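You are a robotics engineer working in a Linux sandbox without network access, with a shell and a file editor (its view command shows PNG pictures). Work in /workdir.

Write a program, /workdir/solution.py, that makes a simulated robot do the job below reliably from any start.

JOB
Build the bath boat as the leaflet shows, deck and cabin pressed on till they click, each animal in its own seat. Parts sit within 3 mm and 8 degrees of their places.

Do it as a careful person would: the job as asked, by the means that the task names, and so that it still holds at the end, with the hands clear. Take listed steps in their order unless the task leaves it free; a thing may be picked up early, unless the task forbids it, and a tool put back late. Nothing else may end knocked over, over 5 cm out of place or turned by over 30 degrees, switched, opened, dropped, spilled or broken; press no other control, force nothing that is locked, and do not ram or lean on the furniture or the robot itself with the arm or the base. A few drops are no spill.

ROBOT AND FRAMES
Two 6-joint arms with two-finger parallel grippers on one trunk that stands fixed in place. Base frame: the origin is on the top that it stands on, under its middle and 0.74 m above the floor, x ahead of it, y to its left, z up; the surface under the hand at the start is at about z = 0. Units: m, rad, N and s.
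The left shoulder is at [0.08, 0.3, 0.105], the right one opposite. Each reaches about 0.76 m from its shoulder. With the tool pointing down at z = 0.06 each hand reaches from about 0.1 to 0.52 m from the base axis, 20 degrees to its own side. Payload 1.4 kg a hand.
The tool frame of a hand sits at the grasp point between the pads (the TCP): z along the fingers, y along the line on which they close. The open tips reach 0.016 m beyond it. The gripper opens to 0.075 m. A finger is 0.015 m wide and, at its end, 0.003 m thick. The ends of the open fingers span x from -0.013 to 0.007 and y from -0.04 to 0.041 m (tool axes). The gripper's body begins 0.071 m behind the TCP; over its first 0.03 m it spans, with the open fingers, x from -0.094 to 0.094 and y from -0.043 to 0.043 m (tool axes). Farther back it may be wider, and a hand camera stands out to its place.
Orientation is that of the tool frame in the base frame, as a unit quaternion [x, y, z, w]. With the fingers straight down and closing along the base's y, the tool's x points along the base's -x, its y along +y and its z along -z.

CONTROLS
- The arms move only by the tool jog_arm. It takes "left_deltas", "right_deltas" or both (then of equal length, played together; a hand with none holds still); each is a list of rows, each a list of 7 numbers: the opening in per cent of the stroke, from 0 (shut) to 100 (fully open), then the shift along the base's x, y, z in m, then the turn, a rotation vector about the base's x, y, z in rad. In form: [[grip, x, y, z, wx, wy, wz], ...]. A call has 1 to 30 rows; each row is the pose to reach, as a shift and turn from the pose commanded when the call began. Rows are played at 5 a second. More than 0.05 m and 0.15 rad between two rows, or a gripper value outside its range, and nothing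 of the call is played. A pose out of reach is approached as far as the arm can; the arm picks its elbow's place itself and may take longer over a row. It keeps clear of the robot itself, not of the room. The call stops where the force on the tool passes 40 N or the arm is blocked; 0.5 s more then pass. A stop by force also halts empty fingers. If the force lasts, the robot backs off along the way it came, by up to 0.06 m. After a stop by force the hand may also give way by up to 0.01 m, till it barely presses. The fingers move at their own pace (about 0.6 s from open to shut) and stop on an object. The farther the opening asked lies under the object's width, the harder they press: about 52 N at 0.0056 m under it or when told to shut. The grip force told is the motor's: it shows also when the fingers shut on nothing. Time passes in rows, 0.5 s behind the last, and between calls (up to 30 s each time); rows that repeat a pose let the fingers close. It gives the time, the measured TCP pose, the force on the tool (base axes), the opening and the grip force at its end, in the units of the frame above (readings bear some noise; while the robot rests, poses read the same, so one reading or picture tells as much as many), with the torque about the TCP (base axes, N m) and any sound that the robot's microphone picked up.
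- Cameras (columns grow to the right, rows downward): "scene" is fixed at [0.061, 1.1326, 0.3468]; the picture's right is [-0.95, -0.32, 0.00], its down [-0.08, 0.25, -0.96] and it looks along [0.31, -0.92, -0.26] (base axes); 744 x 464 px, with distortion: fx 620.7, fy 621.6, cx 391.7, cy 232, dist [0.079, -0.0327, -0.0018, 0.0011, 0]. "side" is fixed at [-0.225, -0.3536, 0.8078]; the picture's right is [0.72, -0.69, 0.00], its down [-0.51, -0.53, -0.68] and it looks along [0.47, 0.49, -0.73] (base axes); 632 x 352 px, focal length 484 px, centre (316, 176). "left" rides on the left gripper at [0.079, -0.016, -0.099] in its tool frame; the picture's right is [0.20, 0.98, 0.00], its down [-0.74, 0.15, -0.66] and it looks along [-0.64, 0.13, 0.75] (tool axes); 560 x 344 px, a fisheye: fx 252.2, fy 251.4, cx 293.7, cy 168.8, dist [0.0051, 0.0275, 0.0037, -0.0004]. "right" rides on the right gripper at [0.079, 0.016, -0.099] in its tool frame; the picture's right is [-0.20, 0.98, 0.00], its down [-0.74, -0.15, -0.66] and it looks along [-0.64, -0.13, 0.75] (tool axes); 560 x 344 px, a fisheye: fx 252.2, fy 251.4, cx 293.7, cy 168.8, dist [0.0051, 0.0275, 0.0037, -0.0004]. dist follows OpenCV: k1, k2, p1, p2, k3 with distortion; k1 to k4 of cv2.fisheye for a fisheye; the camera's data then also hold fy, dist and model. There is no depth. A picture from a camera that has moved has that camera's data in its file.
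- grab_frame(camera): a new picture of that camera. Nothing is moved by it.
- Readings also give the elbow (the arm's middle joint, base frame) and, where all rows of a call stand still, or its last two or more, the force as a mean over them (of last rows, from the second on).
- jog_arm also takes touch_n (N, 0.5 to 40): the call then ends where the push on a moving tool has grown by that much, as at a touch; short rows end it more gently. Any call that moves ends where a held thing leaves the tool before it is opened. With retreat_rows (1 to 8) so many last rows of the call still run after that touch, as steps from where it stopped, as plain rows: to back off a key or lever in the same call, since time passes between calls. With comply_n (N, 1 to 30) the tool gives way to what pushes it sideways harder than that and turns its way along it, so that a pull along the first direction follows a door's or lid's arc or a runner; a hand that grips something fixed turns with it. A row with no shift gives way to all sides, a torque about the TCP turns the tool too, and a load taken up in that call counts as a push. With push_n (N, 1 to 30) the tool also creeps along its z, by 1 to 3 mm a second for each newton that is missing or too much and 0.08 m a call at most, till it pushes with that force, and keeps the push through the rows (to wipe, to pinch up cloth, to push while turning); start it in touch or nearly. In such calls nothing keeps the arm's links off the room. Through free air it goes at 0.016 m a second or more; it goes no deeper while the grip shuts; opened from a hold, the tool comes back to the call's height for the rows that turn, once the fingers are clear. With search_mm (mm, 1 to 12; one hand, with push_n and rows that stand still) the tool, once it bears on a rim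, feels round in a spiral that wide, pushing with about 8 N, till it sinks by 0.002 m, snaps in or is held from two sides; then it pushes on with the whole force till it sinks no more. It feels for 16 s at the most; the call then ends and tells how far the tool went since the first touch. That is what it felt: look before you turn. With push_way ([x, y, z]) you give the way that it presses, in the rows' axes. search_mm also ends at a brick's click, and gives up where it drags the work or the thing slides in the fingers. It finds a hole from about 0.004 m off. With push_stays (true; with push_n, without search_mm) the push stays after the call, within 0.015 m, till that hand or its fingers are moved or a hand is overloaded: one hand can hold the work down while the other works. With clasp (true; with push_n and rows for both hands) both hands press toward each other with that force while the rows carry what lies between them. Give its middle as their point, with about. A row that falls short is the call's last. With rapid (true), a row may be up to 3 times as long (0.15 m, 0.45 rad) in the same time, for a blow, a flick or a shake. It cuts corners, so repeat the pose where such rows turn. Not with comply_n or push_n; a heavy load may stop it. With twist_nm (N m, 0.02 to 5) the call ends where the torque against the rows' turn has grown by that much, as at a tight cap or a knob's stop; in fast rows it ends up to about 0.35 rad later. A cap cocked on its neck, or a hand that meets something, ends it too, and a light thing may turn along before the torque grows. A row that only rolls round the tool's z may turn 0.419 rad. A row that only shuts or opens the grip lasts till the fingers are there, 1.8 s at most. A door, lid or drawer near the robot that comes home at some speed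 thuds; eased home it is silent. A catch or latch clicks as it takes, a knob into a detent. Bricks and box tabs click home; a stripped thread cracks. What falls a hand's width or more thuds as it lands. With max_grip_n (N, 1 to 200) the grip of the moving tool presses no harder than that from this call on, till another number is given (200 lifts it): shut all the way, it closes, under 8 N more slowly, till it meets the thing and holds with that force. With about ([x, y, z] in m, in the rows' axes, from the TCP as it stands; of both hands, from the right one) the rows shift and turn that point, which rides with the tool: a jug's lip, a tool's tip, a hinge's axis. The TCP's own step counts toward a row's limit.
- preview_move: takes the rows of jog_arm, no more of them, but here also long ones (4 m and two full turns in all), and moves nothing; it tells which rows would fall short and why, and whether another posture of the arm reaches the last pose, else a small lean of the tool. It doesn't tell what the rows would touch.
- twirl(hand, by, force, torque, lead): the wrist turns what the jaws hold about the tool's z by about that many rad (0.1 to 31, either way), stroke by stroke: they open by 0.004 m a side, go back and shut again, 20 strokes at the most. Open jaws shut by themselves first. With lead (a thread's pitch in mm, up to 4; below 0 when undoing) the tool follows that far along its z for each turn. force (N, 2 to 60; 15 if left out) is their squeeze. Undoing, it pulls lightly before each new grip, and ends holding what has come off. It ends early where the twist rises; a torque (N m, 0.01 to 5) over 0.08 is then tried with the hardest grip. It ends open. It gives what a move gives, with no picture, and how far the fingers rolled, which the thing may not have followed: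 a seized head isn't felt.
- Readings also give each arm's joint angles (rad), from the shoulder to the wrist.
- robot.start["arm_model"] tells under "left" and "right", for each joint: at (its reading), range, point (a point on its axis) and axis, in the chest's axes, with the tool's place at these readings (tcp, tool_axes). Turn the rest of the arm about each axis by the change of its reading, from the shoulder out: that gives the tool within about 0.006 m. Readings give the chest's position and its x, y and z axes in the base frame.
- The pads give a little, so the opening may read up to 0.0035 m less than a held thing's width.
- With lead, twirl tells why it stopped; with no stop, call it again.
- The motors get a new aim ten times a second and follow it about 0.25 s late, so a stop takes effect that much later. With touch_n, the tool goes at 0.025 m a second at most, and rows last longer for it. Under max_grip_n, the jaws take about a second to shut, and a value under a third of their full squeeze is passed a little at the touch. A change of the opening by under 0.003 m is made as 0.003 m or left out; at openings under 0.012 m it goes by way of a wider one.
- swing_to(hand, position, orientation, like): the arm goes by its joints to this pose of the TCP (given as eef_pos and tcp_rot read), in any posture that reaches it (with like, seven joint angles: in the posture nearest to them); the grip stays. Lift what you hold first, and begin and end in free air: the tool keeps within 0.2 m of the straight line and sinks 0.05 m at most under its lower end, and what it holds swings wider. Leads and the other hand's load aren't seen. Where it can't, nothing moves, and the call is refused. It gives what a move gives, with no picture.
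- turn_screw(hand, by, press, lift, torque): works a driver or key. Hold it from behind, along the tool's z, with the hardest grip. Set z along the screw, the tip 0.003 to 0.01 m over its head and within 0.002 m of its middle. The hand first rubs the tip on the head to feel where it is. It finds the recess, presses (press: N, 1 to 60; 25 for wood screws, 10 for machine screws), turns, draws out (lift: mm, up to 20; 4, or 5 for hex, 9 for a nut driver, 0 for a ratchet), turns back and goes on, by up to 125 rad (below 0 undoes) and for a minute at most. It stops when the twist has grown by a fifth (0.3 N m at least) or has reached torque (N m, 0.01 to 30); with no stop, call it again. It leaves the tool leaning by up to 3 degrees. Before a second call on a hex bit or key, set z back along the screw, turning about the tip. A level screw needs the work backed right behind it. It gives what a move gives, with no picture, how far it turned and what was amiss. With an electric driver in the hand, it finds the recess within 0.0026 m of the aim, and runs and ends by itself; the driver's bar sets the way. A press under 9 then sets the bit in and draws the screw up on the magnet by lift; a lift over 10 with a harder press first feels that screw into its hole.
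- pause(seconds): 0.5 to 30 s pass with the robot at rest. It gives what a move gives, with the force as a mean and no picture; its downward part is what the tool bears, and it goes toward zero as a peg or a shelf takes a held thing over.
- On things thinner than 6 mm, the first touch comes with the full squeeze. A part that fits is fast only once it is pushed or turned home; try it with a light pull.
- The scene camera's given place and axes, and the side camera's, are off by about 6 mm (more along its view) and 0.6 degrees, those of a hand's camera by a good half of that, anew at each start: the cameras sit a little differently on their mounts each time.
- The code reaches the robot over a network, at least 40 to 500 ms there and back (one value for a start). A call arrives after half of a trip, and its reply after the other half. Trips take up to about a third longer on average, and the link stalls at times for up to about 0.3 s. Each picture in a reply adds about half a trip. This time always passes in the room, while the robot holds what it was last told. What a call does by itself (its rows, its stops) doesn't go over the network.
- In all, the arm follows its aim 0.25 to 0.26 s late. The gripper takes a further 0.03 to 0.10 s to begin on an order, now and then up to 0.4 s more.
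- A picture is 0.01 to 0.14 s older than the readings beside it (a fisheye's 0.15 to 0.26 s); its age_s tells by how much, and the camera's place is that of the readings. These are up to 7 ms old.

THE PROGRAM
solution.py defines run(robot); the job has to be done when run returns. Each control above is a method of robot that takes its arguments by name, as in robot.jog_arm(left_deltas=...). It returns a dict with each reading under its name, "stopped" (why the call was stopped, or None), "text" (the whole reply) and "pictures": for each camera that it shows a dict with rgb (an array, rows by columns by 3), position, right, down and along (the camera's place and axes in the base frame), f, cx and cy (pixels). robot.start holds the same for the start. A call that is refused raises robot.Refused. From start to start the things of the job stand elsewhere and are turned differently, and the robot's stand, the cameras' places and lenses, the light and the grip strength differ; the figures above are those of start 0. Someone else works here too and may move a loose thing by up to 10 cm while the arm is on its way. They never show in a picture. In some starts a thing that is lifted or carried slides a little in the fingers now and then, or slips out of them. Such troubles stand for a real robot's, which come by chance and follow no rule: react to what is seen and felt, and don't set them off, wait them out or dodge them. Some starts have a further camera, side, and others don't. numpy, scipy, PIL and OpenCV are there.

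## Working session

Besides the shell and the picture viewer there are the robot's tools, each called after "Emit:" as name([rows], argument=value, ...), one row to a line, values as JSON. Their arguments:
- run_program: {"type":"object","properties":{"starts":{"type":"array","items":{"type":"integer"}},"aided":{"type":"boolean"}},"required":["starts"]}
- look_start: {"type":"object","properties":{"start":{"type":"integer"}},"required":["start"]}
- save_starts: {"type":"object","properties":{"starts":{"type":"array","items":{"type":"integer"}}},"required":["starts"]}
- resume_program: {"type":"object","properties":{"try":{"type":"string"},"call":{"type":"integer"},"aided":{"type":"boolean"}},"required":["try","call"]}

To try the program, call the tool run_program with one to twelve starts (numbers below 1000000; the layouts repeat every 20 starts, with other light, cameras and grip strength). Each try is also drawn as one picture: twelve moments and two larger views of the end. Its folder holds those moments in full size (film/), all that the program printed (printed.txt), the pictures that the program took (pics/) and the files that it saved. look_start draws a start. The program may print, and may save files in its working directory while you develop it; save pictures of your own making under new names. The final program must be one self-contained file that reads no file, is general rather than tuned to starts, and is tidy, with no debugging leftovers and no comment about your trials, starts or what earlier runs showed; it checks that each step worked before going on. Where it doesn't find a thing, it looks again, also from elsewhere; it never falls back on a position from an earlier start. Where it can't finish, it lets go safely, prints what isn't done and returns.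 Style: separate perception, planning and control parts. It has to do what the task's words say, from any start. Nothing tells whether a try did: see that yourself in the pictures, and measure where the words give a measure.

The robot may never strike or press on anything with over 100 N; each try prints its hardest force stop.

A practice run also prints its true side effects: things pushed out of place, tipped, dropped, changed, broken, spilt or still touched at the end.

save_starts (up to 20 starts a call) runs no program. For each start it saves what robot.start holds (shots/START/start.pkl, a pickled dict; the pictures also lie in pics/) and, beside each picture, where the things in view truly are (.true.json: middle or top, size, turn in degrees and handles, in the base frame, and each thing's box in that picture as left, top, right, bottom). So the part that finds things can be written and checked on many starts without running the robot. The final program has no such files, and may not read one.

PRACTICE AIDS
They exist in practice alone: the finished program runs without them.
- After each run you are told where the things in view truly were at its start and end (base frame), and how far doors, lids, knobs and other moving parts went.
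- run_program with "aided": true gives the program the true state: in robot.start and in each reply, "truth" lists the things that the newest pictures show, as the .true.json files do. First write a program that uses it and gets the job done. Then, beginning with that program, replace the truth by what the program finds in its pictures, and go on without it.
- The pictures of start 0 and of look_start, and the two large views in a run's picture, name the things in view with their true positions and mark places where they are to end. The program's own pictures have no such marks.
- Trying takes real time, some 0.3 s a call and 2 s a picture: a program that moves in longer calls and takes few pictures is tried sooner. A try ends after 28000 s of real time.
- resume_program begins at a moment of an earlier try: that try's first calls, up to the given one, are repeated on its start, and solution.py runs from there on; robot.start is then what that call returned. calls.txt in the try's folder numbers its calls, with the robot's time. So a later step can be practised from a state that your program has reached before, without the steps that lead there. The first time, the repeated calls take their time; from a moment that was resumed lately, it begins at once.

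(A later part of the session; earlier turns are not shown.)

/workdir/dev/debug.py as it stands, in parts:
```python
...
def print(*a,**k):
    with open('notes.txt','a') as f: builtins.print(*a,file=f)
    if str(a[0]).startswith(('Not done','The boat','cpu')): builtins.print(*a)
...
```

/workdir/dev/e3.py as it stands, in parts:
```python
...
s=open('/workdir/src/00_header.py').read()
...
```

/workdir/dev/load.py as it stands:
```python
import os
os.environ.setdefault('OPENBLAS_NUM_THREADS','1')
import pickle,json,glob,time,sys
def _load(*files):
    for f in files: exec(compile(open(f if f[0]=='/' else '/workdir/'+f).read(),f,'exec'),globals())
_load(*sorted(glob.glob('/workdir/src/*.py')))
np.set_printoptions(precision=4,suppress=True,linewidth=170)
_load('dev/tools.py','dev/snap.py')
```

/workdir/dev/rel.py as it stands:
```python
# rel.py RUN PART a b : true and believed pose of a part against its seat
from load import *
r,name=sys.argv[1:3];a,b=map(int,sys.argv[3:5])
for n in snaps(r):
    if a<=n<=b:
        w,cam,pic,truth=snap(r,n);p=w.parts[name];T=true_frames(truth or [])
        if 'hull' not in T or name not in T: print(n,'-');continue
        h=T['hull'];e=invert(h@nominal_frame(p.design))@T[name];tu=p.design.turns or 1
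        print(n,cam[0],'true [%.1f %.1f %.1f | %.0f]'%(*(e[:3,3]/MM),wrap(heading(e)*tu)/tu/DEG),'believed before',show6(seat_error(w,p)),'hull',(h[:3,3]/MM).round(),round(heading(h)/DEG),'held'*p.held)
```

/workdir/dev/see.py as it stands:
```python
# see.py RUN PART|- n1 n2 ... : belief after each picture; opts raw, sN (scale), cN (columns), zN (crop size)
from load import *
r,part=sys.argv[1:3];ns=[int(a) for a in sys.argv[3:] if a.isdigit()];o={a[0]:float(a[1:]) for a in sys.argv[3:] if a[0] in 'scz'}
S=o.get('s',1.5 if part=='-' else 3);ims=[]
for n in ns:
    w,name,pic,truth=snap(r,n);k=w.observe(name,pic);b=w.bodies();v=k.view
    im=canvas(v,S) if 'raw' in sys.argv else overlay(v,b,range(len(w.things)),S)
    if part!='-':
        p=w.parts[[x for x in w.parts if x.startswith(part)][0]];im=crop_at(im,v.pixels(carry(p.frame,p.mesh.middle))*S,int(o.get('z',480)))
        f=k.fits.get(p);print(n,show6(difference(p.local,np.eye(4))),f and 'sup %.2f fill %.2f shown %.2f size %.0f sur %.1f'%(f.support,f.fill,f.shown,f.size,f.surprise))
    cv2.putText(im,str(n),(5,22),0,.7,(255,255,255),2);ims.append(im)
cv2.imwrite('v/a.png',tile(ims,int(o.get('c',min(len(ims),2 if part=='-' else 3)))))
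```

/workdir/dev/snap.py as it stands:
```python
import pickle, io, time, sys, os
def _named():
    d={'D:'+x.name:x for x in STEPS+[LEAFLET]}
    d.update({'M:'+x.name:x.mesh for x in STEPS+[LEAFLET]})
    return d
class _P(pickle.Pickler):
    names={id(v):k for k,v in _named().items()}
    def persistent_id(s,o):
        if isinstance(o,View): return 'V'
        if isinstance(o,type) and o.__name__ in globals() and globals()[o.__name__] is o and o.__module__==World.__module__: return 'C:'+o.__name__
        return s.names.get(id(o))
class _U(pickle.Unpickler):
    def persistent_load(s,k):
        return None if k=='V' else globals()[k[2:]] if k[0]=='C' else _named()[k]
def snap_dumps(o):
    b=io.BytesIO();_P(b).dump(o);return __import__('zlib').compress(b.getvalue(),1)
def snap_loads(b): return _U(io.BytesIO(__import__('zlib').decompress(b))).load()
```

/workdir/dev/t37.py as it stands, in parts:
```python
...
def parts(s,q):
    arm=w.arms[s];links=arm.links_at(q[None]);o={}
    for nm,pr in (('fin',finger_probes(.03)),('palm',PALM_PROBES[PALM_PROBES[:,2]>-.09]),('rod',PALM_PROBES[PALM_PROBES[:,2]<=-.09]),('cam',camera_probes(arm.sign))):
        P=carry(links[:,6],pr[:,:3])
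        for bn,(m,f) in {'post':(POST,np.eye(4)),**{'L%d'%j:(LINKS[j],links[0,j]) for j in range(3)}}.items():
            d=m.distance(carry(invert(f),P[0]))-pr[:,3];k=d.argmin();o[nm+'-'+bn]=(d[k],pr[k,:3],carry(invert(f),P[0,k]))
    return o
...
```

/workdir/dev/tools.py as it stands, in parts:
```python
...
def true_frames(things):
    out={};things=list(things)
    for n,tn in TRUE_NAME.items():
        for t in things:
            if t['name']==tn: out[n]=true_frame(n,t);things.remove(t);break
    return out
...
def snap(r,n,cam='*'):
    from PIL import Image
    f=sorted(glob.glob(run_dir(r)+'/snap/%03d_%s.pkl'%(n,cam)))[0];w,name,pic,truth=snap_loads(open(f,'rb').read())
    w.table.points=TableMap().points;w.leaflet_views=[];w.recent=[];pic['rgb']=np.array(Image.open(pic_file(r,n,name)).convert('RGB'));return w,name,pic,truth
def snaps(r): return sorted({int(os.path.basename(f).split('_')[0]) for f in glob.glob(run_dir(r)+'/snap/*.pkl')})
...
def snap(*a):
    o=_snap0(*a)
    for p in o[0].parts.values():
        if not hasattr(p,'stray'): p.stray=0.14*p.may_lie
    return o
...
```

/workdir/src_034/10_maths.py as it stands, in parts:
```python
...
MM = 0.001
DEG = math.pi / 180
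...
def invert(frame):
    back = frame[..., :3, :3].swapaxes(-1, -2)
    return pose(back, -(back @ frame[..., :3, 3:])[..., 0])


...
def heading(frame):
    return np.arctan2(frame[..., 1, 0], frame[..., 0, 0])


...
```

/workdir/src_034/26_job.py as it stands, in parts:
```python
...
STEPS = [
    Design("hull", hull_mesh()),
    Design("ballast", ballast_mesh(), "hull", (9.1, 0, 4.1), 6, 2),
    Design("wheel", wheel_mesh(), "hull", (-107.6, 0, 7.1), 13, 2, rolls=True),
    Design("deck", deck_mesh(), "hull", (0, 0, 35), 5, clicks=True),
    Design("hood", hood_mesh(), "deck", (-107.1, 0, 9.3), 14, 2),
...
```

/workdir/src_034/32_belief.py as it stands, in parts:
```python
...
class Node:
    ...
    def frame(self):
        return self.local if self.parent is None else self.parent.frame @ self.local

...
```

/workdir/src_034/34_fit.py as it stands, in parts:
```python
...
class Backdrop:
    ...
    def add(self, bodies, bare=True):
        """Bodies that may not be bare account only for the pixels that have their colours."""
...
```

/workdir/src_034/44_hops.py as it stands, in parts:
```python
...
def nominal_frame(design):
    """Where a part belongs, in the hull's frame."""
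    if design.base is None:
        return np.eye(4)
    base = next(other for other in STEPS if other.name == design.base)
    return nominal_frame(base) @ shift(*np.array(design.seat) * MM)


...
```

```bash
cd /workdir/runs; f() { grep -v -e overrun -e rivals $1/notes.txt | cut -c1-170; }; f 044_start232 | awk '/== roof/{p=1} p{print; n++} n>62{exit}'; echo ======; f 045_start52001 | awk '/== mast/{p=1} /== lifebuoy/{exit} p{print}' | grep -v '^ *#' | head -50
```

```text
    == roof lion r w24 tilt10 r0.25 c2.2 via(0.17,-0.02)
    #188 r t416 0.3s fits:lio6
    #190 r t420 0.1s fits:lio6
    pick error [2.8 1.9 52.8 | 0.5 0.5 0.1]
    #192 r t424 0.5s fits:lio6
    pick error [0.1 0.2 1.7 | 0.0 0.0 0.0]
    #195 r t430 0.1s fits:lio6
    pick error [1.1 0.7 0.1 | 0.0 0.1 0.1]
    width 0.0227 0.023600000000000003
    #198 r t433 0.1s fits:lio6
    in hand [-0.8 -0.9 -0.2 | -0.7 -0.3 -0.5]
    #202 r t445 0.2s fits:lio6,fun7
    put [-1.2 0.5 1.4 | 0.1 -0.4 0.5] 4.59
    #210 r t458 0.5s fits:lio6,hul6,dec5,fun6,fox7,lea6
    == roof None None
    #213 r t468 0.3s fits:dec4,cab5,hoo7,gir6,roo4,lif4,lea7
At the roof: no grasp is in reach.
    mishap 
    == roof None None
    #217 r t479 0.4s fits:dec4,hul4,cab5,hoo5,gir5,lif3,lea3
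At the roof: no grasp is in reach.
    mishap 
    #221 r t486 6.5s fits:lio6,fox4,lea5
    #224 r t499 2.6s fits:
    #226 r t505 5.0s fits:dec4,hul6,cab5,hoo6,lio6,fun6,fun7,lea4
    #228 l t515 1.8s fits:hul6,dec4,cab6,gir4,mas7,lea5
    #230 r t519 8.9s fits:lea5
    #232 l t531 1.7s fits:hul5,dec5,cab6,hoo6,gir5,lif5,lea4
    #234 r t537 1.2s fits:dec4,hul3,cab5,hoo5,gir5,lif4,lea7
    #237 r t545 1.8s fits:lio5,gir4,fox4,fun4,mas6,lif4,fun5
    #239 l t550 1.5s fits:dec5,hul5,cab6,hoo6,lea4,roo5 NEW roof
    == roof roof l w68 tilt30 r0.56 c2.6
    #244 l t571 0.2s fits:roo5
    #246 l t575 0.1s fits:roo5
    pick error [4.2 3.1 29.6 | 0.1 0.7 0.1]
    #248 l t578 0.2s fits:roo4
    pick error [0.6 0.7 1.4 | 0.1 0.0 0.3]
    width 0.0666 0.0678
    shift roof 6.3 0.39 0.4 [1.4 2.6 0.9 | 0.4 -1.1 -0.8]
    #251 l t582 0.1s fits:roo3
    in hand [0.2 0.7 0.8 | 0.1 0.7 0.8]
    shift roof 10.7 0.43 0.43 [1.4 -1.4 0.6 | -1.7 -1.8 0.4]
    #254 l t589 0.8s fits:dec4,hoo5,cab5,roo4
    #256 l t593 0.4s fits:dec4,hoo5,cab6,roo3,lea4
    #258 l t597 0.4s fits:dec5,hoo5,cab6,roo3,lea4
    hover [-1.3 -0.7 4.0 | 0.3 0.5 0.1] [0.3 0.2 0.2 | 0.3 0.4 0.5]
    #260 l t601 0.4s fits:dec4,hoo5,cab6,roo3,lea4
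    hover [-1.9 0.3 3.6 | 0.1 0.3 0.1] [0.3 0.2 0.2 | 0.3 0.4 0.5]
    #262 l t605 0.3s fits:dec5,hoo5,cab6,roo3,lea4
    hover [-1.5 -0.0 4.0 | -0.1 0.1 0.1] [0.3 0.2 0.2 | 0.3 0.4 0.5]
    #264 l t609 0.4s fits:dec5,hoo5,hul4,cab7,roo4,lea4
    hover [-0.4 -1.3 1.3 | 0.0 0.0 0.1] [0.3 0.2 0.2 | 0.3 0.4 0.5]
    #267 l t615 0.5s fits:dec5,hul4,hoo5,cab7,roo4,lea4
    enter [-0.3 1.3 -3.5 | 0.4 0.0 -0.2] 3.05
    home [-0.9 1.6 2.7 | 0.8 -0.4 -0.2] 5.54 
    #273 l t622 0.6s fits:dec5,hoo5,roo5,cab7,lea4
    seated True [-0.4 1.3 0.9 | 1.3 -0.1 0.0]
    == aft funnel aft funnel l w18 tilt20 r0.26 c0.5
    #276 l t633 0.7s fits:hul6,dec4,cab8,roo4,hoo4,fun6,lio6,fun6,mas7,lea4
    #278 l t637 0.3s fits:hul4,dec4,cab7,roo4,hoo3,fun6,lio6,fun6,mas7,lea5
    pick error [2.5 3.1 29.1 | 0.9 0.2 0.4]
    #280 l t641 0.3s fits:hul6,dec5,cab8,roo3,fun6,lio6,fun6
    pick error [1.5 1.2 0.3 | 0.3 0.2 0.1]
======
    == mast mast r w7 tilt40 r0.23 c2.3
    pick error [1.7 0.9 40.9 | 0.1 0.1 0.5]
    pick error [0.7 1.3 0.1 | 0.1 0.3 0.1]
    width 0.0056 0.0068
    in hand [-0.8 -0.3 0.0 | -0.2 -0.4 -0.3]
    hover [0.9 -0.6 2.8 | -0.0 -0.0 0.4] [0.4 0.3 0.2 | 0.4 0.5 2.1]
    shift mast 10.1 0.39 0.5 [-6.7 4.4 2.6 | 4.2 6.8 1.1]
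    hover [8.2 2.5 6.8 | 1.7 -7.7 1.0] [1.5 1.2 0.7 | 1.7 2.4 1.9]
    hover [-12.6 -0.7 24.9 | -2.3 4.8 -0.9] [1.4 1.2 0.6 | 1.8 2.2 1.9]
    recovered hull [8.3 -0.4 0.5 | 0.1 0.2 0.1]
    shift mast 5.4 0.39 0.4 [8.8 -6.0 -2.0 | -6.1 -8.8 0.1]
    hover [-1.3 2.6 22.4 | -2.3 3.3 -0.7] [1.4 1.1 0.4 | 1.7 2.2 1.9]
    shift mast 2.0 0.38 0.4 [6.0 -4.0 -1.0 | -3.3 -5.3 -0.6]
    enter [-15.1 -4.6 21.9 | -3.0 5.2 -1.3] 13.69
    recovered hull [10.0 -7.7 0.3 | -0.4 0.2 5.3]
    shift mast 6.9 0.51 0.51 [5.1 -2.9 -1.2 | -3.6 -6.3 0.7]
    hover [15.8 13.6 -9.4 | 2.7 -1.2 -5.1] [1.3 1.1 0.5 | 1.6 2.2 2.0]
    shift mast 2.4 0.46 0.46 [-7.0 3.9 1.9 | 3.8 6.9 0.9]
    hover [2.9 1.1 2.3 | 0.4 -0.4 0.1] [1.4 0.9 0.5 | 1.4 2.3 1.9]
    hover [2.1 -0.3 2.4 | -0.1 -0.3 0.0] [1.4 0.9 0.5 | 1.4 2.3 1.9]
    hover [1.3 0.3 2.5 | 0.1 -0.2 0.0] [1.4 0.9 0.5 | 1.4 2.3 1.9]
    shift roof 8.7 0.56 0.57 [3.0 -0.1 0.7 | -0.0 0.6 0.7]
    enter [0.8 -1.3 2.7 | -1.6 0.9 -0.8] 6.55
    hover [-1.9 -1.6 1.3 | -0.3 0.2 -0.1] [0.5 0.3 0.3 | 0.6 1.0 1.8]
    hover [0.8 0.5 -2.1 | 0.7 -0.3 0.1] [0.5 0.3 0.3 | 0.6 1.0 1.8]
    hover [1.9 0.1 -0.3 | 0.7 -0.4 0.1] [0.5 0.3 0.3 | 0.6 1.0 1.8]
    hover [1.0 -0.6 2.2 | 0.3 -0.3 0.0] [0.5 0.3 0.3 | 0.6 1.0 1.8]
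    enter [1.1 0.3 -5.9 | 0.2 -0.2 0.2] 1.16
    home [1.1 0.0 0.9 | -0.3 0.0 0.2] 3.14 
    seated True [0.2 -0.3 1.1 | 0.2 0.8 -0.3]
    seated True [-1.0 -0.4 1.0 | 0.0 1.5 1.8]
```

```bash
cd /workdir; cat src/44_hops.py
```

```text
# ======================================================================================
# Planning: how a part gets to its seat
# ======================================================================================

LIFT = 0.012  # how far a part is raised from the table, or stays above its entry, in transit
STANDOFF = 0.012  # how far from a part the fingertips wait
HOP_COST = 2.0


def seat_error(world, part):
    """The step from a part's seat to the part, in the seat's axes, its symmetry allowed for."""
    local, turns = invert(seat_of(world, part)) @ part.frame, part.design.turns
    yaw = wrap(heading(local) * turns) / turns if turns else 0
    return difference(local, pose(rot_z(heading(local) - yaw)))


def sits_well(world, part, leeway=1.0):
    """Whether a part is at its seat, as far as it can be told."""
    error = seat_error(world, part) / leeway
    doubt = np.diag(world.belief.doubt(part.jacobian_against(part.parent)))
    return (norm(error[:3]) < 2.2 * MM + math.sqrt(doubt[:3].max()) / 2
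            and norm(error[3:] * [1, 1, 1.25]) < 5 * DEG + math.sqrt(doubt[3:].max()))


def raised(frames, height):
    return shift(z=height) @ frames


def backed(tools, distance):
    return pose(tools[..., :3, :3], tools[..., :3, 3] - tools[..., :3, 2] * np.asarray(distance)[..., None])


def strain(joints, balks=()):
    """How awkward postures are, the more so near one that an arm balked at; infinite out of bounds."""
    room = np.minimum(joints - SAFE_LOW, SAFE_HIGH - joints)
    cost = np.sum(np.maximum(1 - room / [0.3, 0.3, 0.35, 0.1, 0.4, 0.3], 0) ** 2, -1)
    cost += 0.05 * joints[..., 5] ** 2 + 0.3 * (joints[..., 4] - np.pi / 2) ** 2
    cost += sum(4 * np.exp(-(norm((joints - balk) * JOINT_PACE) / 0.08) ** 2) for balk in balks)
    return np.where(np.all(room > 0, -1), cost, np.inf)


class Station:
    """A place where a part is picked up or put down, and what each grasp would cost there.

    It may also be a stack of places at which the part lies in the same way.
    """

    def __init__(self, world, part, frame, lift=LIFT, slack=PICK_SLACK, care=1.0):
        self.world, self.part, self.frame = world, part, frame
        self.lift, self.slack, self.care = lift, slack, care
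        self.grasps = grasps_of(part.design)
        self.usable = self.grasps.clear_table(frame.reshape(-1, 4, 4)[0])
        self.gone, self.added = world.group(part), []  # things to think away, and bodies to think there

    def postures(self, arm, chosen):
        """The joints at the grasp, at the lift and at the standoff."""
        tools = self.frame[..., None, :, :] @ self.grasps.tools[chosen]
        standoffs = self.grasps.depths[chosen] + 2 * STANDOFF
        return arm.joints_for(np.array([tools, raised(tools, self.lift), backed(tools, standoffs)]))

    def reach_costs(self, arm, chosen):
        upward = (self.frame[..., None, 2:3, :3] @ self.grasps.tools[chosen, :3, 2:3])[..., 0, 0]
        costs = strain(self.postures(arm, chosen), arm.balks).max(0) + 2.5 * self.care * (1 + upward)
        return np.where(self.usable[chosen], costs, np.inf)

    def bare_costs(self):
        """The cost of every grasp for the better arm, were nothing in the way."""
        return np.min([self.reach_costs(arm, slice(None)) for arm in self.world.arms.values()], 0)

    def costs(self, arm, chosen=None):
        """The cost of every grasp, or of the chosen ones, with all that stands around."""
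        costs = np.full(len(self.grasps.tools), np.inf)
        chosen = np.flatnonzero(self.usable) if chosen is None else chosen
        costs[chosen] = self.reach_costs(arm, chosen)
        for width in np.unique(self.grasps.widths[np.isfinite(costs)]):
            same = np.flatnonzero(np.isfinite(costs) & (self.grasps.widths == width))
            shut, wide = (self._room(arm, min(width + slack, STROKE)) for slack in (-1 * MM, self.slack))
            grasp, lift, standoff = self.postures(arm, same)
            gaps = np.ones(len(same))
            for room, postures in ((wide, grasp), (shut, grasp), (wide, standoff), (shut, lift)):
                left = gaps > TIGHT
                gaps[left] = np.minimum(gaps[left], room.clearance(postures[left]))
            costs[same] += np.where(gaps > TIGHT, 0.75 * (AMPLE / np.clip(gaps, TIGHT, AMPLE) - 1) ** 1.5, np.inf)
        return costs

    def least_cost(self):
        return min(np.min(self.costs(arm) + self.grasps.costs) for arm in self.world.arms.values())

    def _room(self, arm, width):
        room = Room(self.world, arm, width, without=[*self.gone, *self.world.arms.values()])
        room.bodies += self.added
        return room


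def seat_station(world, part):
    station = Station(world, part, seat_of(world, part), part.design.entry * MM + 2 * LIFT, RELEASE_SLACK,
                      care=6.0 if part.design.clicks else 2.0)
    station.usable &= [station.grasps.pinch_of(k).seats for k in range(len(station.usable))]
    return station


@dataclasses.dataclass
class Hop:
    """One pick and place. The two grasps differ by a turn of the part that changes nothing."""

    part: Thing
    arm: ArmModel
    pick: int
    place: int
    site: np.ndarray  # where the part is put on the table, or None for its seat
    cost: float


def cheapest(hops):
    possible = [hop for hop in hops if hop is not None and np.isfinite(hop.cost)]
    return min(possible, key=lambda hop: hop.cost, default=None)


def best_hop(part, arm, pick_costs, place_costs, site=None):
    grasps = grasps_of(part.design)
    totals = pick_costs + grasps.shared(place_costs) + grasps.costs
    pick = np.argmin(totals)
    place = np.argmin(np.where(grasps.families == grasps.families[pick], place_costs, np.inf))
    return Hop(part, arm, pick, place, site, totals[pick])


def free_sites(world, part, rest, spacing=0.025):
    """Poses on the table, lying as in `rest`, that leave room around a part, and how cramped each is."""
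    x, y = np.meshgrid(np.arange(-0.1, 0.7, spacing), np.arange(-0.7, 0.7, spacing))
    spots = np.c_[x.ravel(), y.ravel(), np.zeros(x.size)]
    spots = spots[world.table.surely_inside(spots, world.things) > 0.01]
    turns = np.arange(0, 360 // (part.design.turns or 360) if rest[2, 2] > 0.97 else 360, 15) * DEG
    sites = pose(rot_z(turns), spots[:, None]).reshape(-1, 4, 4) @ rest
    probes = load_probes(part.mesh)[:, :3]
    outline = probes[np.unique((carry(rest, probes)[:, :2] / 0.016).round() + 0.0, axis=0, return_index=True)[1]]
    points = carry(sites, outline)[..., :2]
    gaps = world.table.surely_inside(points, world.things).min(1) + 0.055
    room = np.full(len(sites), 0.07)
    bodies = [(thing.mesh, thing.frame, thing.root.name in ("hull", "leaflet"))
              for thing in world.things if thing.root is not part]
    bodies += [(LINKS[0], arm.links[0], False) for arm in world.arms.values()] + [(POST, np.eye(4), True)]
    for tall in (False, True):
        taken = np.concatenate([carry(frame, load_probes(mesh)[:, :3]) for mesh, frame, kind in bodies if kind == tall])
        left = gaps > 0.022
        apart = cKDTree(taken[taken[:, 2] < 0.15, :2]).query(points[left], distance_upper_bound=0.12)[0].min(1)
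        gaps[left], room[left] = np.minimum(gaps[left], apart), np.minimum(room[left], apart / (1 + 0.6 * tall))
    return sites[gaps > 0.022], 3 * (1 - room[gaps > 0.022] / 0.07) ** 2


def kindred(grasps, costs, most=30):
    """The grasps of the families that cost least, and of a sample of the others."""
    order = np.argsort(costs + grasps.costs)[:np.isfinite(costs).sum()]
    families = list(dict.fromkeys(grasps.families[order]))
    families = families[:most // 2] + families[most // 2::max(2 * len(families) // most, 1)]
    return np.flatnonzero(np.isin(grasps.families, families))


def pick_costs(world, part):
    """For each arm, what each grasp costs as the part stands; in a hand, only its grasp counts."""
    if not part.held:
        station = Station(world, part, raised(part.frame, 0 if part.perched else -part.bottom))
        return {arm: station.costs(arm) + part.dislike[arm.side] for arm in world.arms.values()}
    gaps = grasps_of(part.design).gaps_from(invert(part.local))
    return {arm: np.where((gaps == gaps.min()) & (arm is part.parent), 0, np.inf) for arm in world.arms.values()}


def plan_hop(world, part):
    """The next hop on the cheapest way to a part's seat, straight or by way of the table."""
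    grasps, arms = grasps_of(part.design), world.arms.values()
    picks = pick_costs(world, part)
    seats = {arm: seat_station(world, part).costs(arm) + part.dislike[arm.side] for arm in arms}
    straight = cheapest(best_hop(part, arm, picks[arm], seats[arm]) for arm in arms)
    picking, seating = (min(np.min(costs[arm] + grasps.costs) for arm in arms) for costs in (picks, seats))
    if straight and straight.cost <= picking + seating + HOP_COST or picking + seating == np.inf:
        return straight
    roundabout = np.where(grasps.clear_table(np.eye(4)), seating + 3 * HOP_COST, np.inf)
    onward = {arm: np.minimum(seats[arm], roundabout) for arm in arms}
    rests = [np.eye(4)] + [part.rest] * bool(part.rest[2, 2] < 0.97)
    return cheapest([straight] + [hop_to_table(world, part, rest, picks, onward) for rest in rests])


def hop_to_table(world, part, rest, picks, onward):
    """The best hop to a site, given what each arm's grasps cost before it and after it."""
    sites, crowding = free_sites(world, part, rest)
    if len(sites) == 0:
        return None
    stations = Station(world, part, sites)
    grasps, barred = stations.grasps, stations.grasps.shared(np.where(stations.usable, 0, np.inf))
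    ends = [{arm: (costs, kindred(grasps, costs + barred)) for arm, costs in end.items()} for end in (picks, onward)]
    hopes, best = HOP_COST + crowding + sum(hopes_at(stations, end) for end in ends), None
    for _ in range(30):
        k = np.argmin(hopes)
        if hopes[k] >= (best.cost - 0.3 if best else np.inf):
            break
        station = Station(world, part, sites[k])
        there, further = (cheapest(best_hop(part, arm, costs, station.costs(arm, chosen), sites[k])
                                   for arm, (costs, chosen) in end.items()) for end in ends)
        if there and further:
            there.cost += further.cost + HOP_COST + crowding[k]
            best = cheapest([best, there])
        hopes += np.exp(-norm(difference(sites, sites[k]) * [30, 30, 30, 2, 2, 2]))
        hopes[k] = np.inf
    return best


def hopes_at(stations, end):
    """For a stack of sites, the least that a hop between each and one end can cost."""
    grasps, hopes = stations.grasps, np.full(len(stations.frame), np.inf)
    for arm, (costs, chosen) in end.items():
        for family in np.unique(grasps.families[chosen]):
            members = np.flatnonzero(grasps.families == family)
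            usable = members[stations.usable[members]]
            here = stations.reach_costs(arm, usable).min(1, initial=np.inf)
            hopes = np.minimum(hopes, here + np.min(costs[members] + grasps.costs[members]))
    return hopes


def plan_clearing(world, part):
    """A hop that takes a part to where there is room for it."""
    anyhow = dict.fromkeys(world.arms.values(), np.zeros(len(grasps_of(part.design).tools)))
    return hop_to_table(world, part, part.rest, pick_costs(world, part), anyhow)


def boxed_in(world, part):
    """Whether the growing boat will make a loose part much harder to pick up than it is now."""
    hull, earlier = world.parts["hull"], STEPS[1:STEPS.index(part.design)]
    near = 0.1 if Station(world, part, part.frame).bare_costs().min() < 0.6 else 0.25
    if hull.mesh.distance(carry(invert(hull.frame), part.frame[:3, 3])) > near:
        return False
    later = Station(world, part, part.frame)
    later.gone += [world.parts[design.name] for design in earlier]
    later.added += [(design.mesh, hull.frame @ nominal_frame(design), 0) for design in earlier]
    return later.least_cost() > Station(world, part, part.frame).least_cost() + HOP_COST


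def hindrances(world, part):
    """The loose parts near a part or its seat, the nearest first."""
    places = np.array([part.frame[:3, 3], seat_of(world, part)[:3, 3]])
    gaps = {other: other.mesh.distance(carry(invert(other.frame), places)).min()
            for other in world.parts.values() if other.loose and other.design.base and other is not part}
    return sorted((other for other in gaps if gaps[other] < 0.1), key=gaps.get)


def nominal_frame(design):
    """Where a part belongs, in the hull's frame."""
    if design.base is None:
        return np.eye(4)
    base = next(other for other in STEPS if other.name == design.base)
    return nominal_frame(base) @ shift(*np.array(design.seat) * MM)


def obstruction(world, part, berths):
    """How much harder the hull makes it to pick up a part, for each of a stack of hull poses."""
    grasps, probes = grasps_of(part.design), np.r_[PALM_PROBES, camera_probes(0), finger_probes(0.04)[::8]]
    costs = Station(world, part, part.frame).bare_costs() + grasps.costs
    order = np.argsort(costs)[:np.isfinite(costs).sum()]
    extra = np.full(len(berths), 15.0)
    for k in order[np.unique((np.linspace(0, 1, 25) ** 2 * len(order) * 0.99).astype(int))[:len(order)]]:
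        points = carry(part.frame @ grasps.tools[k], probes[:, :3])
        low = points[:, 2] < max(0.06, points[:, 2].min() + 1 * MM)
        gaps = gaps_to(world.parts["hull"].mesh, berths, points[low], probes[low, 3])
        extra = np.minimum(extra, costs[k] - costs[order[0]] + np.interp(gaps, (3 * MM, 15 * MM), (15, 0)))
    return extra


def build_costs(world, berths):
    """Roughly what it would cost to build the boat, for each of a stack of hull poses."""
    total = np.zeros(len(berths))
    towers = [(POST, np.eye(4))] + [(SHOULDER_SPACE, arm.links[0]) for arm in world.arms.values()]
    towers += [(LEAFLET.mesh, world.leaflet.frame)] * world.leaflet.found
    for part in world.parts.values():
        if part.loose and part.design.base:
            grasps, seats = grasps_of(part.design), berths @ nominal_frame(part.design)
            pinch, lean, depth, way = grasps.kinds.T
            plain = np.flatnonzero((grasps.costs < 0.45) & np.isin(lean, (-30, 0, 30)) & (way % 45 == 0)
                                   & (depth == [grasps.pinches[int(k)].depths[0] for k in pinch]))
            picks = {arm: np.full(len(grasps.costs), np.inf) for arm in world.arms.values()}
            for arm, costs in picks.items():
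                costs[plain] = Station(world, part, part.frame).reach_costs(arm, plain)
            station = Station(world, part, seats, care=6.0 if part.design.clicks else 2.0)
            straight = hopes_at(station, {arm: (costs, plain) for arm, costs in picks.items()})
            seating = hopes_at(station, {arm: (np.zeros(len(costs)), plain) for arm, costs in picks.items()})
            picking = min(3, *(costs.min() for costs in picks.values()))
            total += np.minimum(np.minimum(straight, picking + HOP_COST + seating), 15)
            total += obstruction(world, part, berths)
            apart = world.parts["hull"].mesh.distance(carry(invert(berths), part.frame[None, :3, 3]))[:, 0]
            total += HOP_COST * np.clip(2 - (apart - part.mesh.radius / 2) / 0.03, 0, 1)
            for mesh, frame in towers:
                total += 40 * (0.14 - gaps_to(mesh, frame, seats[:, None, :3, 3] + 0.06 * UP, 0, 0.14))
    return total


def plan_berth(world, hull):
    """A hop that takes the hull to where the boat is clearly easier to build, or None."""
    grasps, picks = grasps_of(hull.design), pick_costs(world, hull)
    sites, crowding = free_sites(world, hull, np.eye(4))
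    if len(sites) == 0:
        return None
    end = {arm: (costs, kindred(grasps, costs)) for arm, costs in picks.items()}
    moving = hopes_at(Station(world, hull, sites), end) + crowding
    fair = RANDOM.permutation(np.flatnonzero(np.isfinite(moving)))[:900]
    totals = build_costs(world, np.r_[hull.frame[None], sites[fair]])
    staying, totals = np.inf if hull.held else totals[0], totals[1:] + moving[fair]
    note("berth", round(staying, 1), len(fair), np.sort(totals)[:3].round(1))
    for k in fair[np.argsort(totals)[:min(20, np.sum(totals < staying - 2 * HOP_COST))]]:
        station = Station(world, hull, sites[k])
        hop = cheapest(best_hop(hull, arm, costs, station.costs(arm, chosen), sites[k])
                       for arm, (costs, chosen) in end.items())
        if hop:
            return hop
    return None
```

```bash
cd /workdir/dev; python3 rel.py 045_start52001 mast 322 375; python3 - <<'E'
from load import *
r='044_start232'
for n in snaps(r):
    if n in (2,5,8,11,14,188,210,213,217,239,244):
        w,cam,pic,truth=snap(r,n);p=w.parts['roof'];T=true_frames(truth or [])
        print(n,p.found,(p.frame[:3,3]/MM).round(),round(heading(p.frame)/DEG),round(p.frame[2,2],3), (T['roof'][:3,3]/MM).round() if 'roof' in T else None, round(heading(T['roof'])/DEG) if 'roof' in T else None)
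E
grep -n "roof" ../runs/044_start232/notes.txt | grep -v rivals | head -8 | cut -c1-200
```

```text
322 r true [98.9 92.4 -81.9 | 105] believed before [102.0 91.0 -82.8 | 0.1 -0.8 105.1] hull [ 347. -129.    0.] 135 
325 r true [99.5 90.2 -67.9 | 106] believed before [100.9 89.1 -69.1 | -0.0 -0.4 104.9] hull [ 347. -129.    0.] 135 held
328 r true [2.9 -1.3 55.1 | 1] believed before [2.2 -3.7 53.0 | -1.0 -0.6 -0.2] hull [ 347. -129.    0.] 135 held
330 r true [0.7 0.9 46.1 | 1] believed before [2.0 -1.5 42.7 | -0.0 -0.3 0.1] hull [ 347. -129.    0.] 135 held
332 r true [0.7 0.9 17.1 | 1] believed before [1.3 -0.6 14.6 | -0.1 -0.1 0.1] hull [ 347. -129.    0.] 135 held
334 r true [0.0 3.0 19.1 | 1] believed before [0.7 0.9 16.0 | -0.0 -0.1 0.0] hull [ 347. -129.    0.] 135 held
336 r true [-14.1 2.5 39.1 | -2] believed before [-11.3 -0.8 36.2 | -2.4 4.0 -0.9] hull [ 347. -129.    0.] 135 held
338 r true [-2.0 4.1 36.1 | -2] believed before [-6.5 -3.2 34.2 | -2.2 2.8 -0.3] hull [ 354. -131.    0.] 136 held
341 r true [-7.7 1.6 33.1 | -4] believed before [-14.6 -4.7 33.0 | -3.2 4.9 -1.4] hull [ 361. -134.    4.] 138 held
343 r true [-0.7 1.8 37.1 | -7] believed before [-16.6 -5.9 34.6 | -2.4 4.9 -1.5] hull [ 366. -138.    0.] 141 held
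345 r true [13.9 12.7 4.1 | -5] believed before [1.8 8.9 2.4 | 2.7 -1.0 -0.0] hull [ 366. -138.    0.] 141 held
348 r true [0.6 1.3 16.1 | 0] believed before [1.7 0.3 14.0 | 0.3 -0.5 0.0] hull [ 367. -138.    0.] 141 held
350 r true [-0.3 -0.7 16.1 | 0] believed before [1.6 -0.8 14.1 | -0.2 -0.4 0.0] hull [ 367. -138.    0.] 141 held
352 r true [-0.9 0.2 16.1 | 1] believed before [1.2 0.0 13.9 | 0.1 -0.3 0.1] hull [ 367. -138.    0.] 141 held
355 r true [-1.1 -1.4 17.1 | 0] believed before [-2.1 -3.3 14.8 | -1.6 0.8 -0.3] hull [ 370. -138.    0.] 141 held
361 l true [-2.2 -4.7 46.1 | 1] believed before [-1.5 -6.5 44.8 | -1.2 0.7 -0.8] hull [ 371. -138.    0.] 141 held
362 r true [-2.9 -5.3 47.1 | 1] believed before [-4.8 -7.3 44.5 | -1.9 5.1 -0.5] hull [ 371. -138.    0.] 141 held
364 r true [-1.9 -1.7 16.1 | 2] believed before [-1.8 -2.2 12.7 | -0.3 0.0 0.0] hull [ 371. -138.    0.] 141 held
366 r true [0.5 0.2 12.1 | 2] believed before [1.3 -0.1 10.0 | 0.5 -0.4 0.1] hull [ 371. -138.    0.] 141 held
368 r true [1.9 0.0 14.1 | 2] believed before [2.0 -0.4 11.5 | 0.5 -0.5 0.0] hull [ 371. -138.    0.] 141 held
370 r true [1.1 -0.6 16.1 | 2] believed before [0.8 -0.6 14.1 | 0.1 -0.3 -0.1] hull [ 371. -138.    0.] 141 held
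373 r true [1.2 0.8 8.1 | 2] believed before [1.4 0.4 6.0 | 0.1 -0.2 0.2] hull [ 371. -138.    0.] 141 held
2 False [0. 0. 0.] 0 1.0 [589. 525.   0.] 151
5 False [0. 0. 0.] 0 1.0 [589. 525.   0.] 151
14 False [0. 0. 0.] 0 1.0 [589. 525.   0.] 151
188 True [ 394. -241.   -0.] 43 1.0 [589. 525.   0.] 151
210 True [ 395. -241.   -0.] 43 1.0 [589. 525.   0.] 151
213 True [ 395. -241.   -0.] 43 1.0 [589. 525.   0.] 151
217 True [ 395. -240.   -0.] 44 1.0 [589. 525.   0.] 151
239 False [ 395. -240.   -0.] 43 1.0 [589. 525.   0.] 151
244 True [596. 521.  -0.] -31 1.0 [589. 525.   0.] 151
13:    #18 r t69 3.2s fits:hoo5,hul4,cab5,gir6,fox4,bal5,fun6,whe7,roo5 DENIED leaflet NEW roof
166:    == roof lion r w24 tilt10 r0.25 c2.2 via(0.17,-0.02)
184:    == roof None None
186:At the roof: no grasp is in reach.
188:    == roof None None
190:At the roof: no grasp is in reach.
208:    #239 l t550 1.5s fits:dec5,hul5,cab6,hoo6,lea4,roo5 NEW roof
209:    == roof roof l w68 tilt30 r0.56 c2.6
```

```bash
cd /workdir/dev; python3 - <<'E'
import pickle
L={e[0]:e for e in pickle.load(open('/workdir/runs/045_start52001/log.pkl','rb'))}
print([(n,[t['tilt'] for t in L[n][3]['truth'] if t['name']=='flag mast']) for n in range(322,380) if L[n][1]=='grab_frame'])
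print([(n,L[n][3]['right_width'],L[n][3]['right_wrist_force']) for n in range(326,345) if L[n][1]=='jog_arm'])
E
python3 see.py 045_start52001 mast 332 334 336 s2.5 z400 c3; cp v/a.png v/b.png; python3 see.py 044_start232 roof 18 213 s1.5 z500 c2
```

```text
[(322, [0]), (325, [0]), (328, [2]), (330, [1]), (332, [1]), (334, [1]), (336, [12]), (338, [11]), (341, [13]), (343, [12]), (345, [5]), (348, [6]), (350, [6]), (352, [6]), (355, [7]), (361, [7]), (362, [7]), (364, [2]), (366, [1]), (368, [1]), (370, [1]), (373, [2]), (378, [0])]
[(326, 0.0056, [-2.1, -2.9, -3.0]), (327, 0.0056, [-2.4, -2.5, -2.5]), (329, 0.0056, [3.3, 2.6, 1.7]), (331, 0.0056, [2.5, 2.3, 0.8]), (333, 0.0056, [2.5, 1.4, 1.2]), (335, 0.0056, [0.5, 1.3, 6.3]), (337, 0.0056, [-1.0, 1.9, 9.1]), (339, 0.0056, [-2.7, 1.6, 12.5]), (340, 0.0056, [-2.4, 1.1, 13.5]), (342, 0.0056, [-3.2, -2.5, -1.5]), (344, 0.0056, [1.6, 2.8, 3.3])]
332 [29.6 -0.3 44.2 | -163.3 -20.7 58.7] sup 0.38 fill 0.05 shown 0.56 size 1195 sur 1.1
    shift mast 10.1 0.39 0.5 [-6.7 4.4 2.6 | 4.2 6.8 1.1]
334 [34.1 0.2 37.1 | -158.7 -19.2 69.8] sup 0.50 fill 0.20 shown 0.60 size 1351 sur 4.1
          rivals [] [-99, -95, -56, -62, -51, -61, -999]
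          rivals [] [-104, -84, -72, -64, -58, -47, -994]
336 [33.6 0.1 37.9 | -159.1 -19.3 68.9] sup 0.37 fill 0.17 shown 0.90 size 1903 sur 8.3
18 [0.0 0.0 0.0 | 0.0 0.0 0.0] None
213 [394.8 -239.9 -0.3 | -0.1 0.0 43.5] sup 0.41 fill 1.00 shown 0.21 size 411 sur 3.1
```

View /workdir/dev/v/b.png

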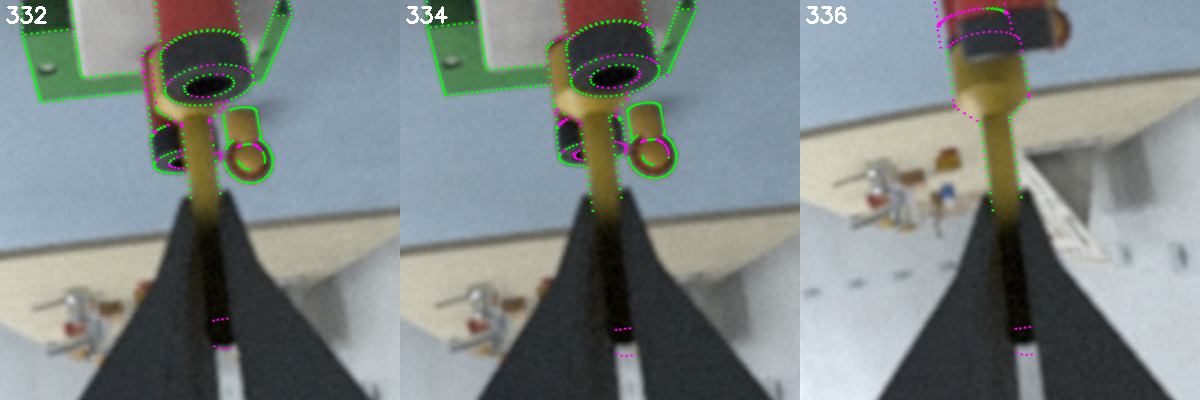

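View /workdir/dev/v/a.png

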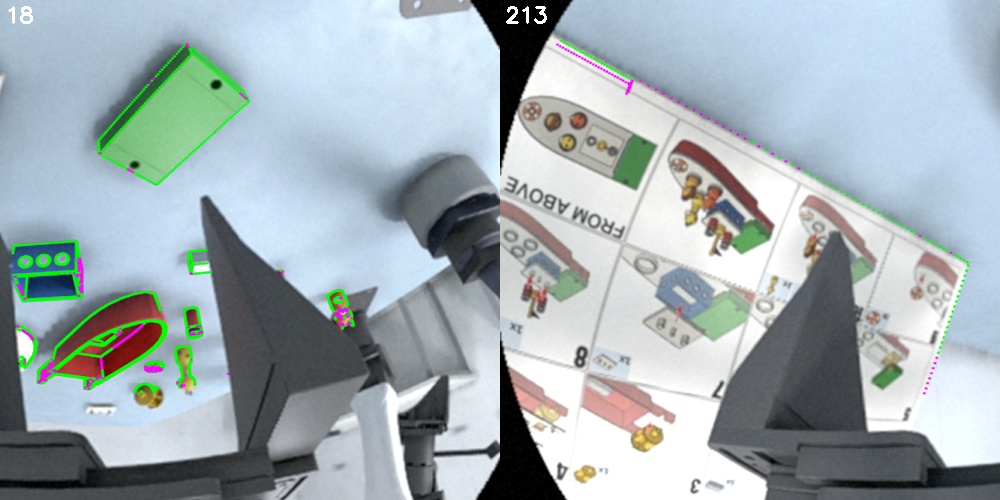

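```bash
cd /workdir/dev; grep -n -A22 "def true_frames" load.py; cat > t99.py <<'E'
from load import *
import re,collections
rows=[]
for d in sorted(sum((glob.glob('/workdir/runs/%s_*'%b) for b in sys.argv[1:]),[])):
    if not os.path.exists(d+'/log.pkl'): continue
    L={e[0]:e for e in pickle.load(open(d+'/log.pkl','rb'))}
    part=None
    for l in open(d+'/notes.txt'):
        l=l.strip()
        if l.startswith('=='):
            m=re.match(r'== (aft funnel|fore funnel|\w+)',l);part=m[1];sh=0
        m=re.match(r'#(\d+)',l)
        if m:n=int(m[1])
        if l.startswith('recovered '+str(part)): sh+=1
        if l.startswith('shift '+str(part)) and float(l[len('shift '+part):].split()[0])>8: sh+=1
        if l.startswith('hover') and 'funnel' not in part:
            v=[float(x) for x in re.findall(r'-?\d+\.\d',l)]
            T=true_frames(L[n][3].get('truth',[]))
            if part in T and 'hull' in T:
                des=next(s for s in STEPS if s.name==part)
                e=invert(T['hull']@nominal_frame(des))@T[part]
                rows.append((part,os.path.basename(d),n,round(float(np.hypot(v[0]-e[0,3]/MM,v[1]-e[1,3]/MM)),1),max(v[6:8]),sh))
print(len(rows))
for lo,hi in((0,.65),(.65,.95),(.95,1.25),(1.25,9)):
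    r=[x for x in rows if lo<=x[4]<hi];e=np.array([x[3] for x in r])
    print(lo,hi,len(r),np.percentile(e,[50,90,99]).round(1),(e>4).sum(),collections.Counter(x[0] for x in r).most_common(5))
seen=set()
for x in rows:
    if (x[3]>4.5 or x[4]>0.95) and x[:2] not in seen: seen.add(x[:2]);print(x)
E
python3 t99.py 026 027 029 030 032 035 043 044 045
```

```text
1783
0 0.65 1707 [1.  2.2 3.6] 7 [('giraffe', 237), ('ballast', 189), ('mast', 181), ('fox', 170), ('roof', 163)]
0.65 0.95 54 [1.2 3.  7.6] 3 [('ballast', 29), ('deck', 11), ('roof', 8), ('hood', 6)]
0.95 1.25 15 [1.  6.3 8.7] 2 [('ballast', 11), ('deck', 2), ('roof', 2)]
1.25 9 7 [2.3 5.4 7.9] 1 [('mast', 7)]
('deck', '026_start140', 134, 0.5, 1.2, 1)
('roof', '029_start168', 172, 8.1, 1.0, 1)
('roof', '030_start162', 278, 4.8, 0.3, 0)
('ballast', '030_start177', 184, 0.4, 1.1, 1)
('ballast', '032_start177', 84, 3.6, 1.0, 0)
('mast', '045_start52001', 334, 8.2, 1.5, 1)
```

```bash
cd /workdir/dev; cat > t100.py <<'E'
from load import *
import re,collections
for d in sorted(sum((glob.glob('/workdir/runs/%s_*'%b) for b in sys.argv[1:]),[])):
    if not os.path.exists(d+'/log.pkl'): continue
    L={e[0]:e for e in pickle.load(open(d+'/log.pkl','rb'))}
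    part=None;hist=[]
    def true(n):
        T=true_frames(L[n][3].get('truth',[]))
        if part in T and 'hull' in T:
            des=next(s for s in STEPS if s.name==part);e=invert(T['hull']@nominal_frame(des))@T[part]
            return '%d(z%.0f)'%(round(heading(e)/DEG),e[2,3]/MM)
        return '-'
    for l in open(d+'/notes.txt'):
        l=l.strip()
        if l.startswith('=='):
            m=re.match(r'== (aft funnel|fore funnel|\w+)',l);part=m[1];hist=[l[3:]]
        m=re.match(r'#(\d+)',l)
        if m:n=int(m[1])
        if l.startswith(('enter','seated')):
            v=[float(x) for x in re.findall(r'-?\d+\.\d',l)]
            hist.append('%s %.0f/%s'%(l[:1],v[5],true(n)))
        if "doesn't sit right" in l or 'left its seat' in l: print(os.path.basename(d),n,' | '.join(hist))
E
python3 t100.py 032 035 043 044 045
```

```text
032_start160 498 giraffe giraffe l w24 tilt0 r0.32 c0.2 | e 0/1(z6) | e -0/1(z1) | s 6/8(z1) | s 6/8(z1) | s 8/8(z1) | s 10/8(z1)
032_start170 502 fox fox r w24 tilt10 r0.23 c2.2 | e 0/-4(z1) | s -2/-4(z0) | s -4/-4(z0)
032_start179 438 giraffe giraffe r w24 tilt30 r0.54 c2.6 | e -0/16(z3) | s 7/16(z1) | s 17/16(z1) | s 17/16(z1) | s 16/16(z1)
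032_start179 478 giraffe giraffe r w24 tilt10 r0.34 c2.2 | e 0/18(z6) | e 0/18(z3) | s 0/18(z1) | s 14/18(z1) | s 17/18(z1) | s 18/18(z1)
032_start179 570 fox fox r w24 tilt0 r0.43 c2.0 | e 0/0(z5) | e -0/0(z2) | s -1/0(z0) | s 2/0(z0)
035_start204 461 giraffe giraffe l w24 tilt10 r0.20 c1.6 | e -0/24(z4) | s -0/24(z1) | s 16/24(z1) | s 22/24(z1) | s 24/24(z1)
035_start204 527 fox fox l w24 tilt20 r0.47 c2.3 | e -0/-31(z4) | s -4/-30(z0) | s -5/-30(z0) | s -25/-30(z0) | s -28/-30(z0)
043_start229 619 fox fox l w24 tilt20 r0.25 c2.4 | e 0/-6(z1) | s -3/-4(z0) | s -5/-4(z0) | s -5/-4(z0) | s -5/-4(z0)
044_start232 453 giraffe giraffe l w24 tilt20 r0.28 c2.6 | e -0/22(z3) | s 2/22(z1) | s 18/22(z1) | s 19/22(z1) | s 22/22(z1)
044_start235 463 lion lion l w24 tilt20 r0.49 c0.6 | e -0/1(z2) | s -5/-5(z1) | s -6/-5(z1) | s -6/-5(z1) | s -6/-5(z1)
044_start235 503 lion lion l w24 tilt0 r0.24 c0.4 | e -0/1(z1) | s 0/1(z1) | s -0/1(z1) | s 1/1(z1) | s 0/1(z1)
044_start235 627 fox fox l w24 tilt0 r0.37 c0.1 | e -0/0(z1) | s -5/-7(z0) | s -8/-7(z0) | s -8/-7(z0) | s -8/-7(z0)
045_start239 587 giraffe giraffe r w24 tilt30 r0.54 c2.5 | e -0/13(z6) | e 0/13(z6) | e -0/11(z7) | e 0/11(z6) | e -0/10(z6) | e -0/10(z8) | e -0/9(z6) | e 0/10(z2) | s 6/10(z1) | s 9/10(z1) | s 10/10(z1) | s 8/10(z1)
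045_start239 659 fox fox l w24 tilt20 r0.40 c2.3 | e 0/-6(z1) | s -4/-6(z0) | s -6/-6(z0) | s -9/-6(z0) | s -10/-6(z0)
```

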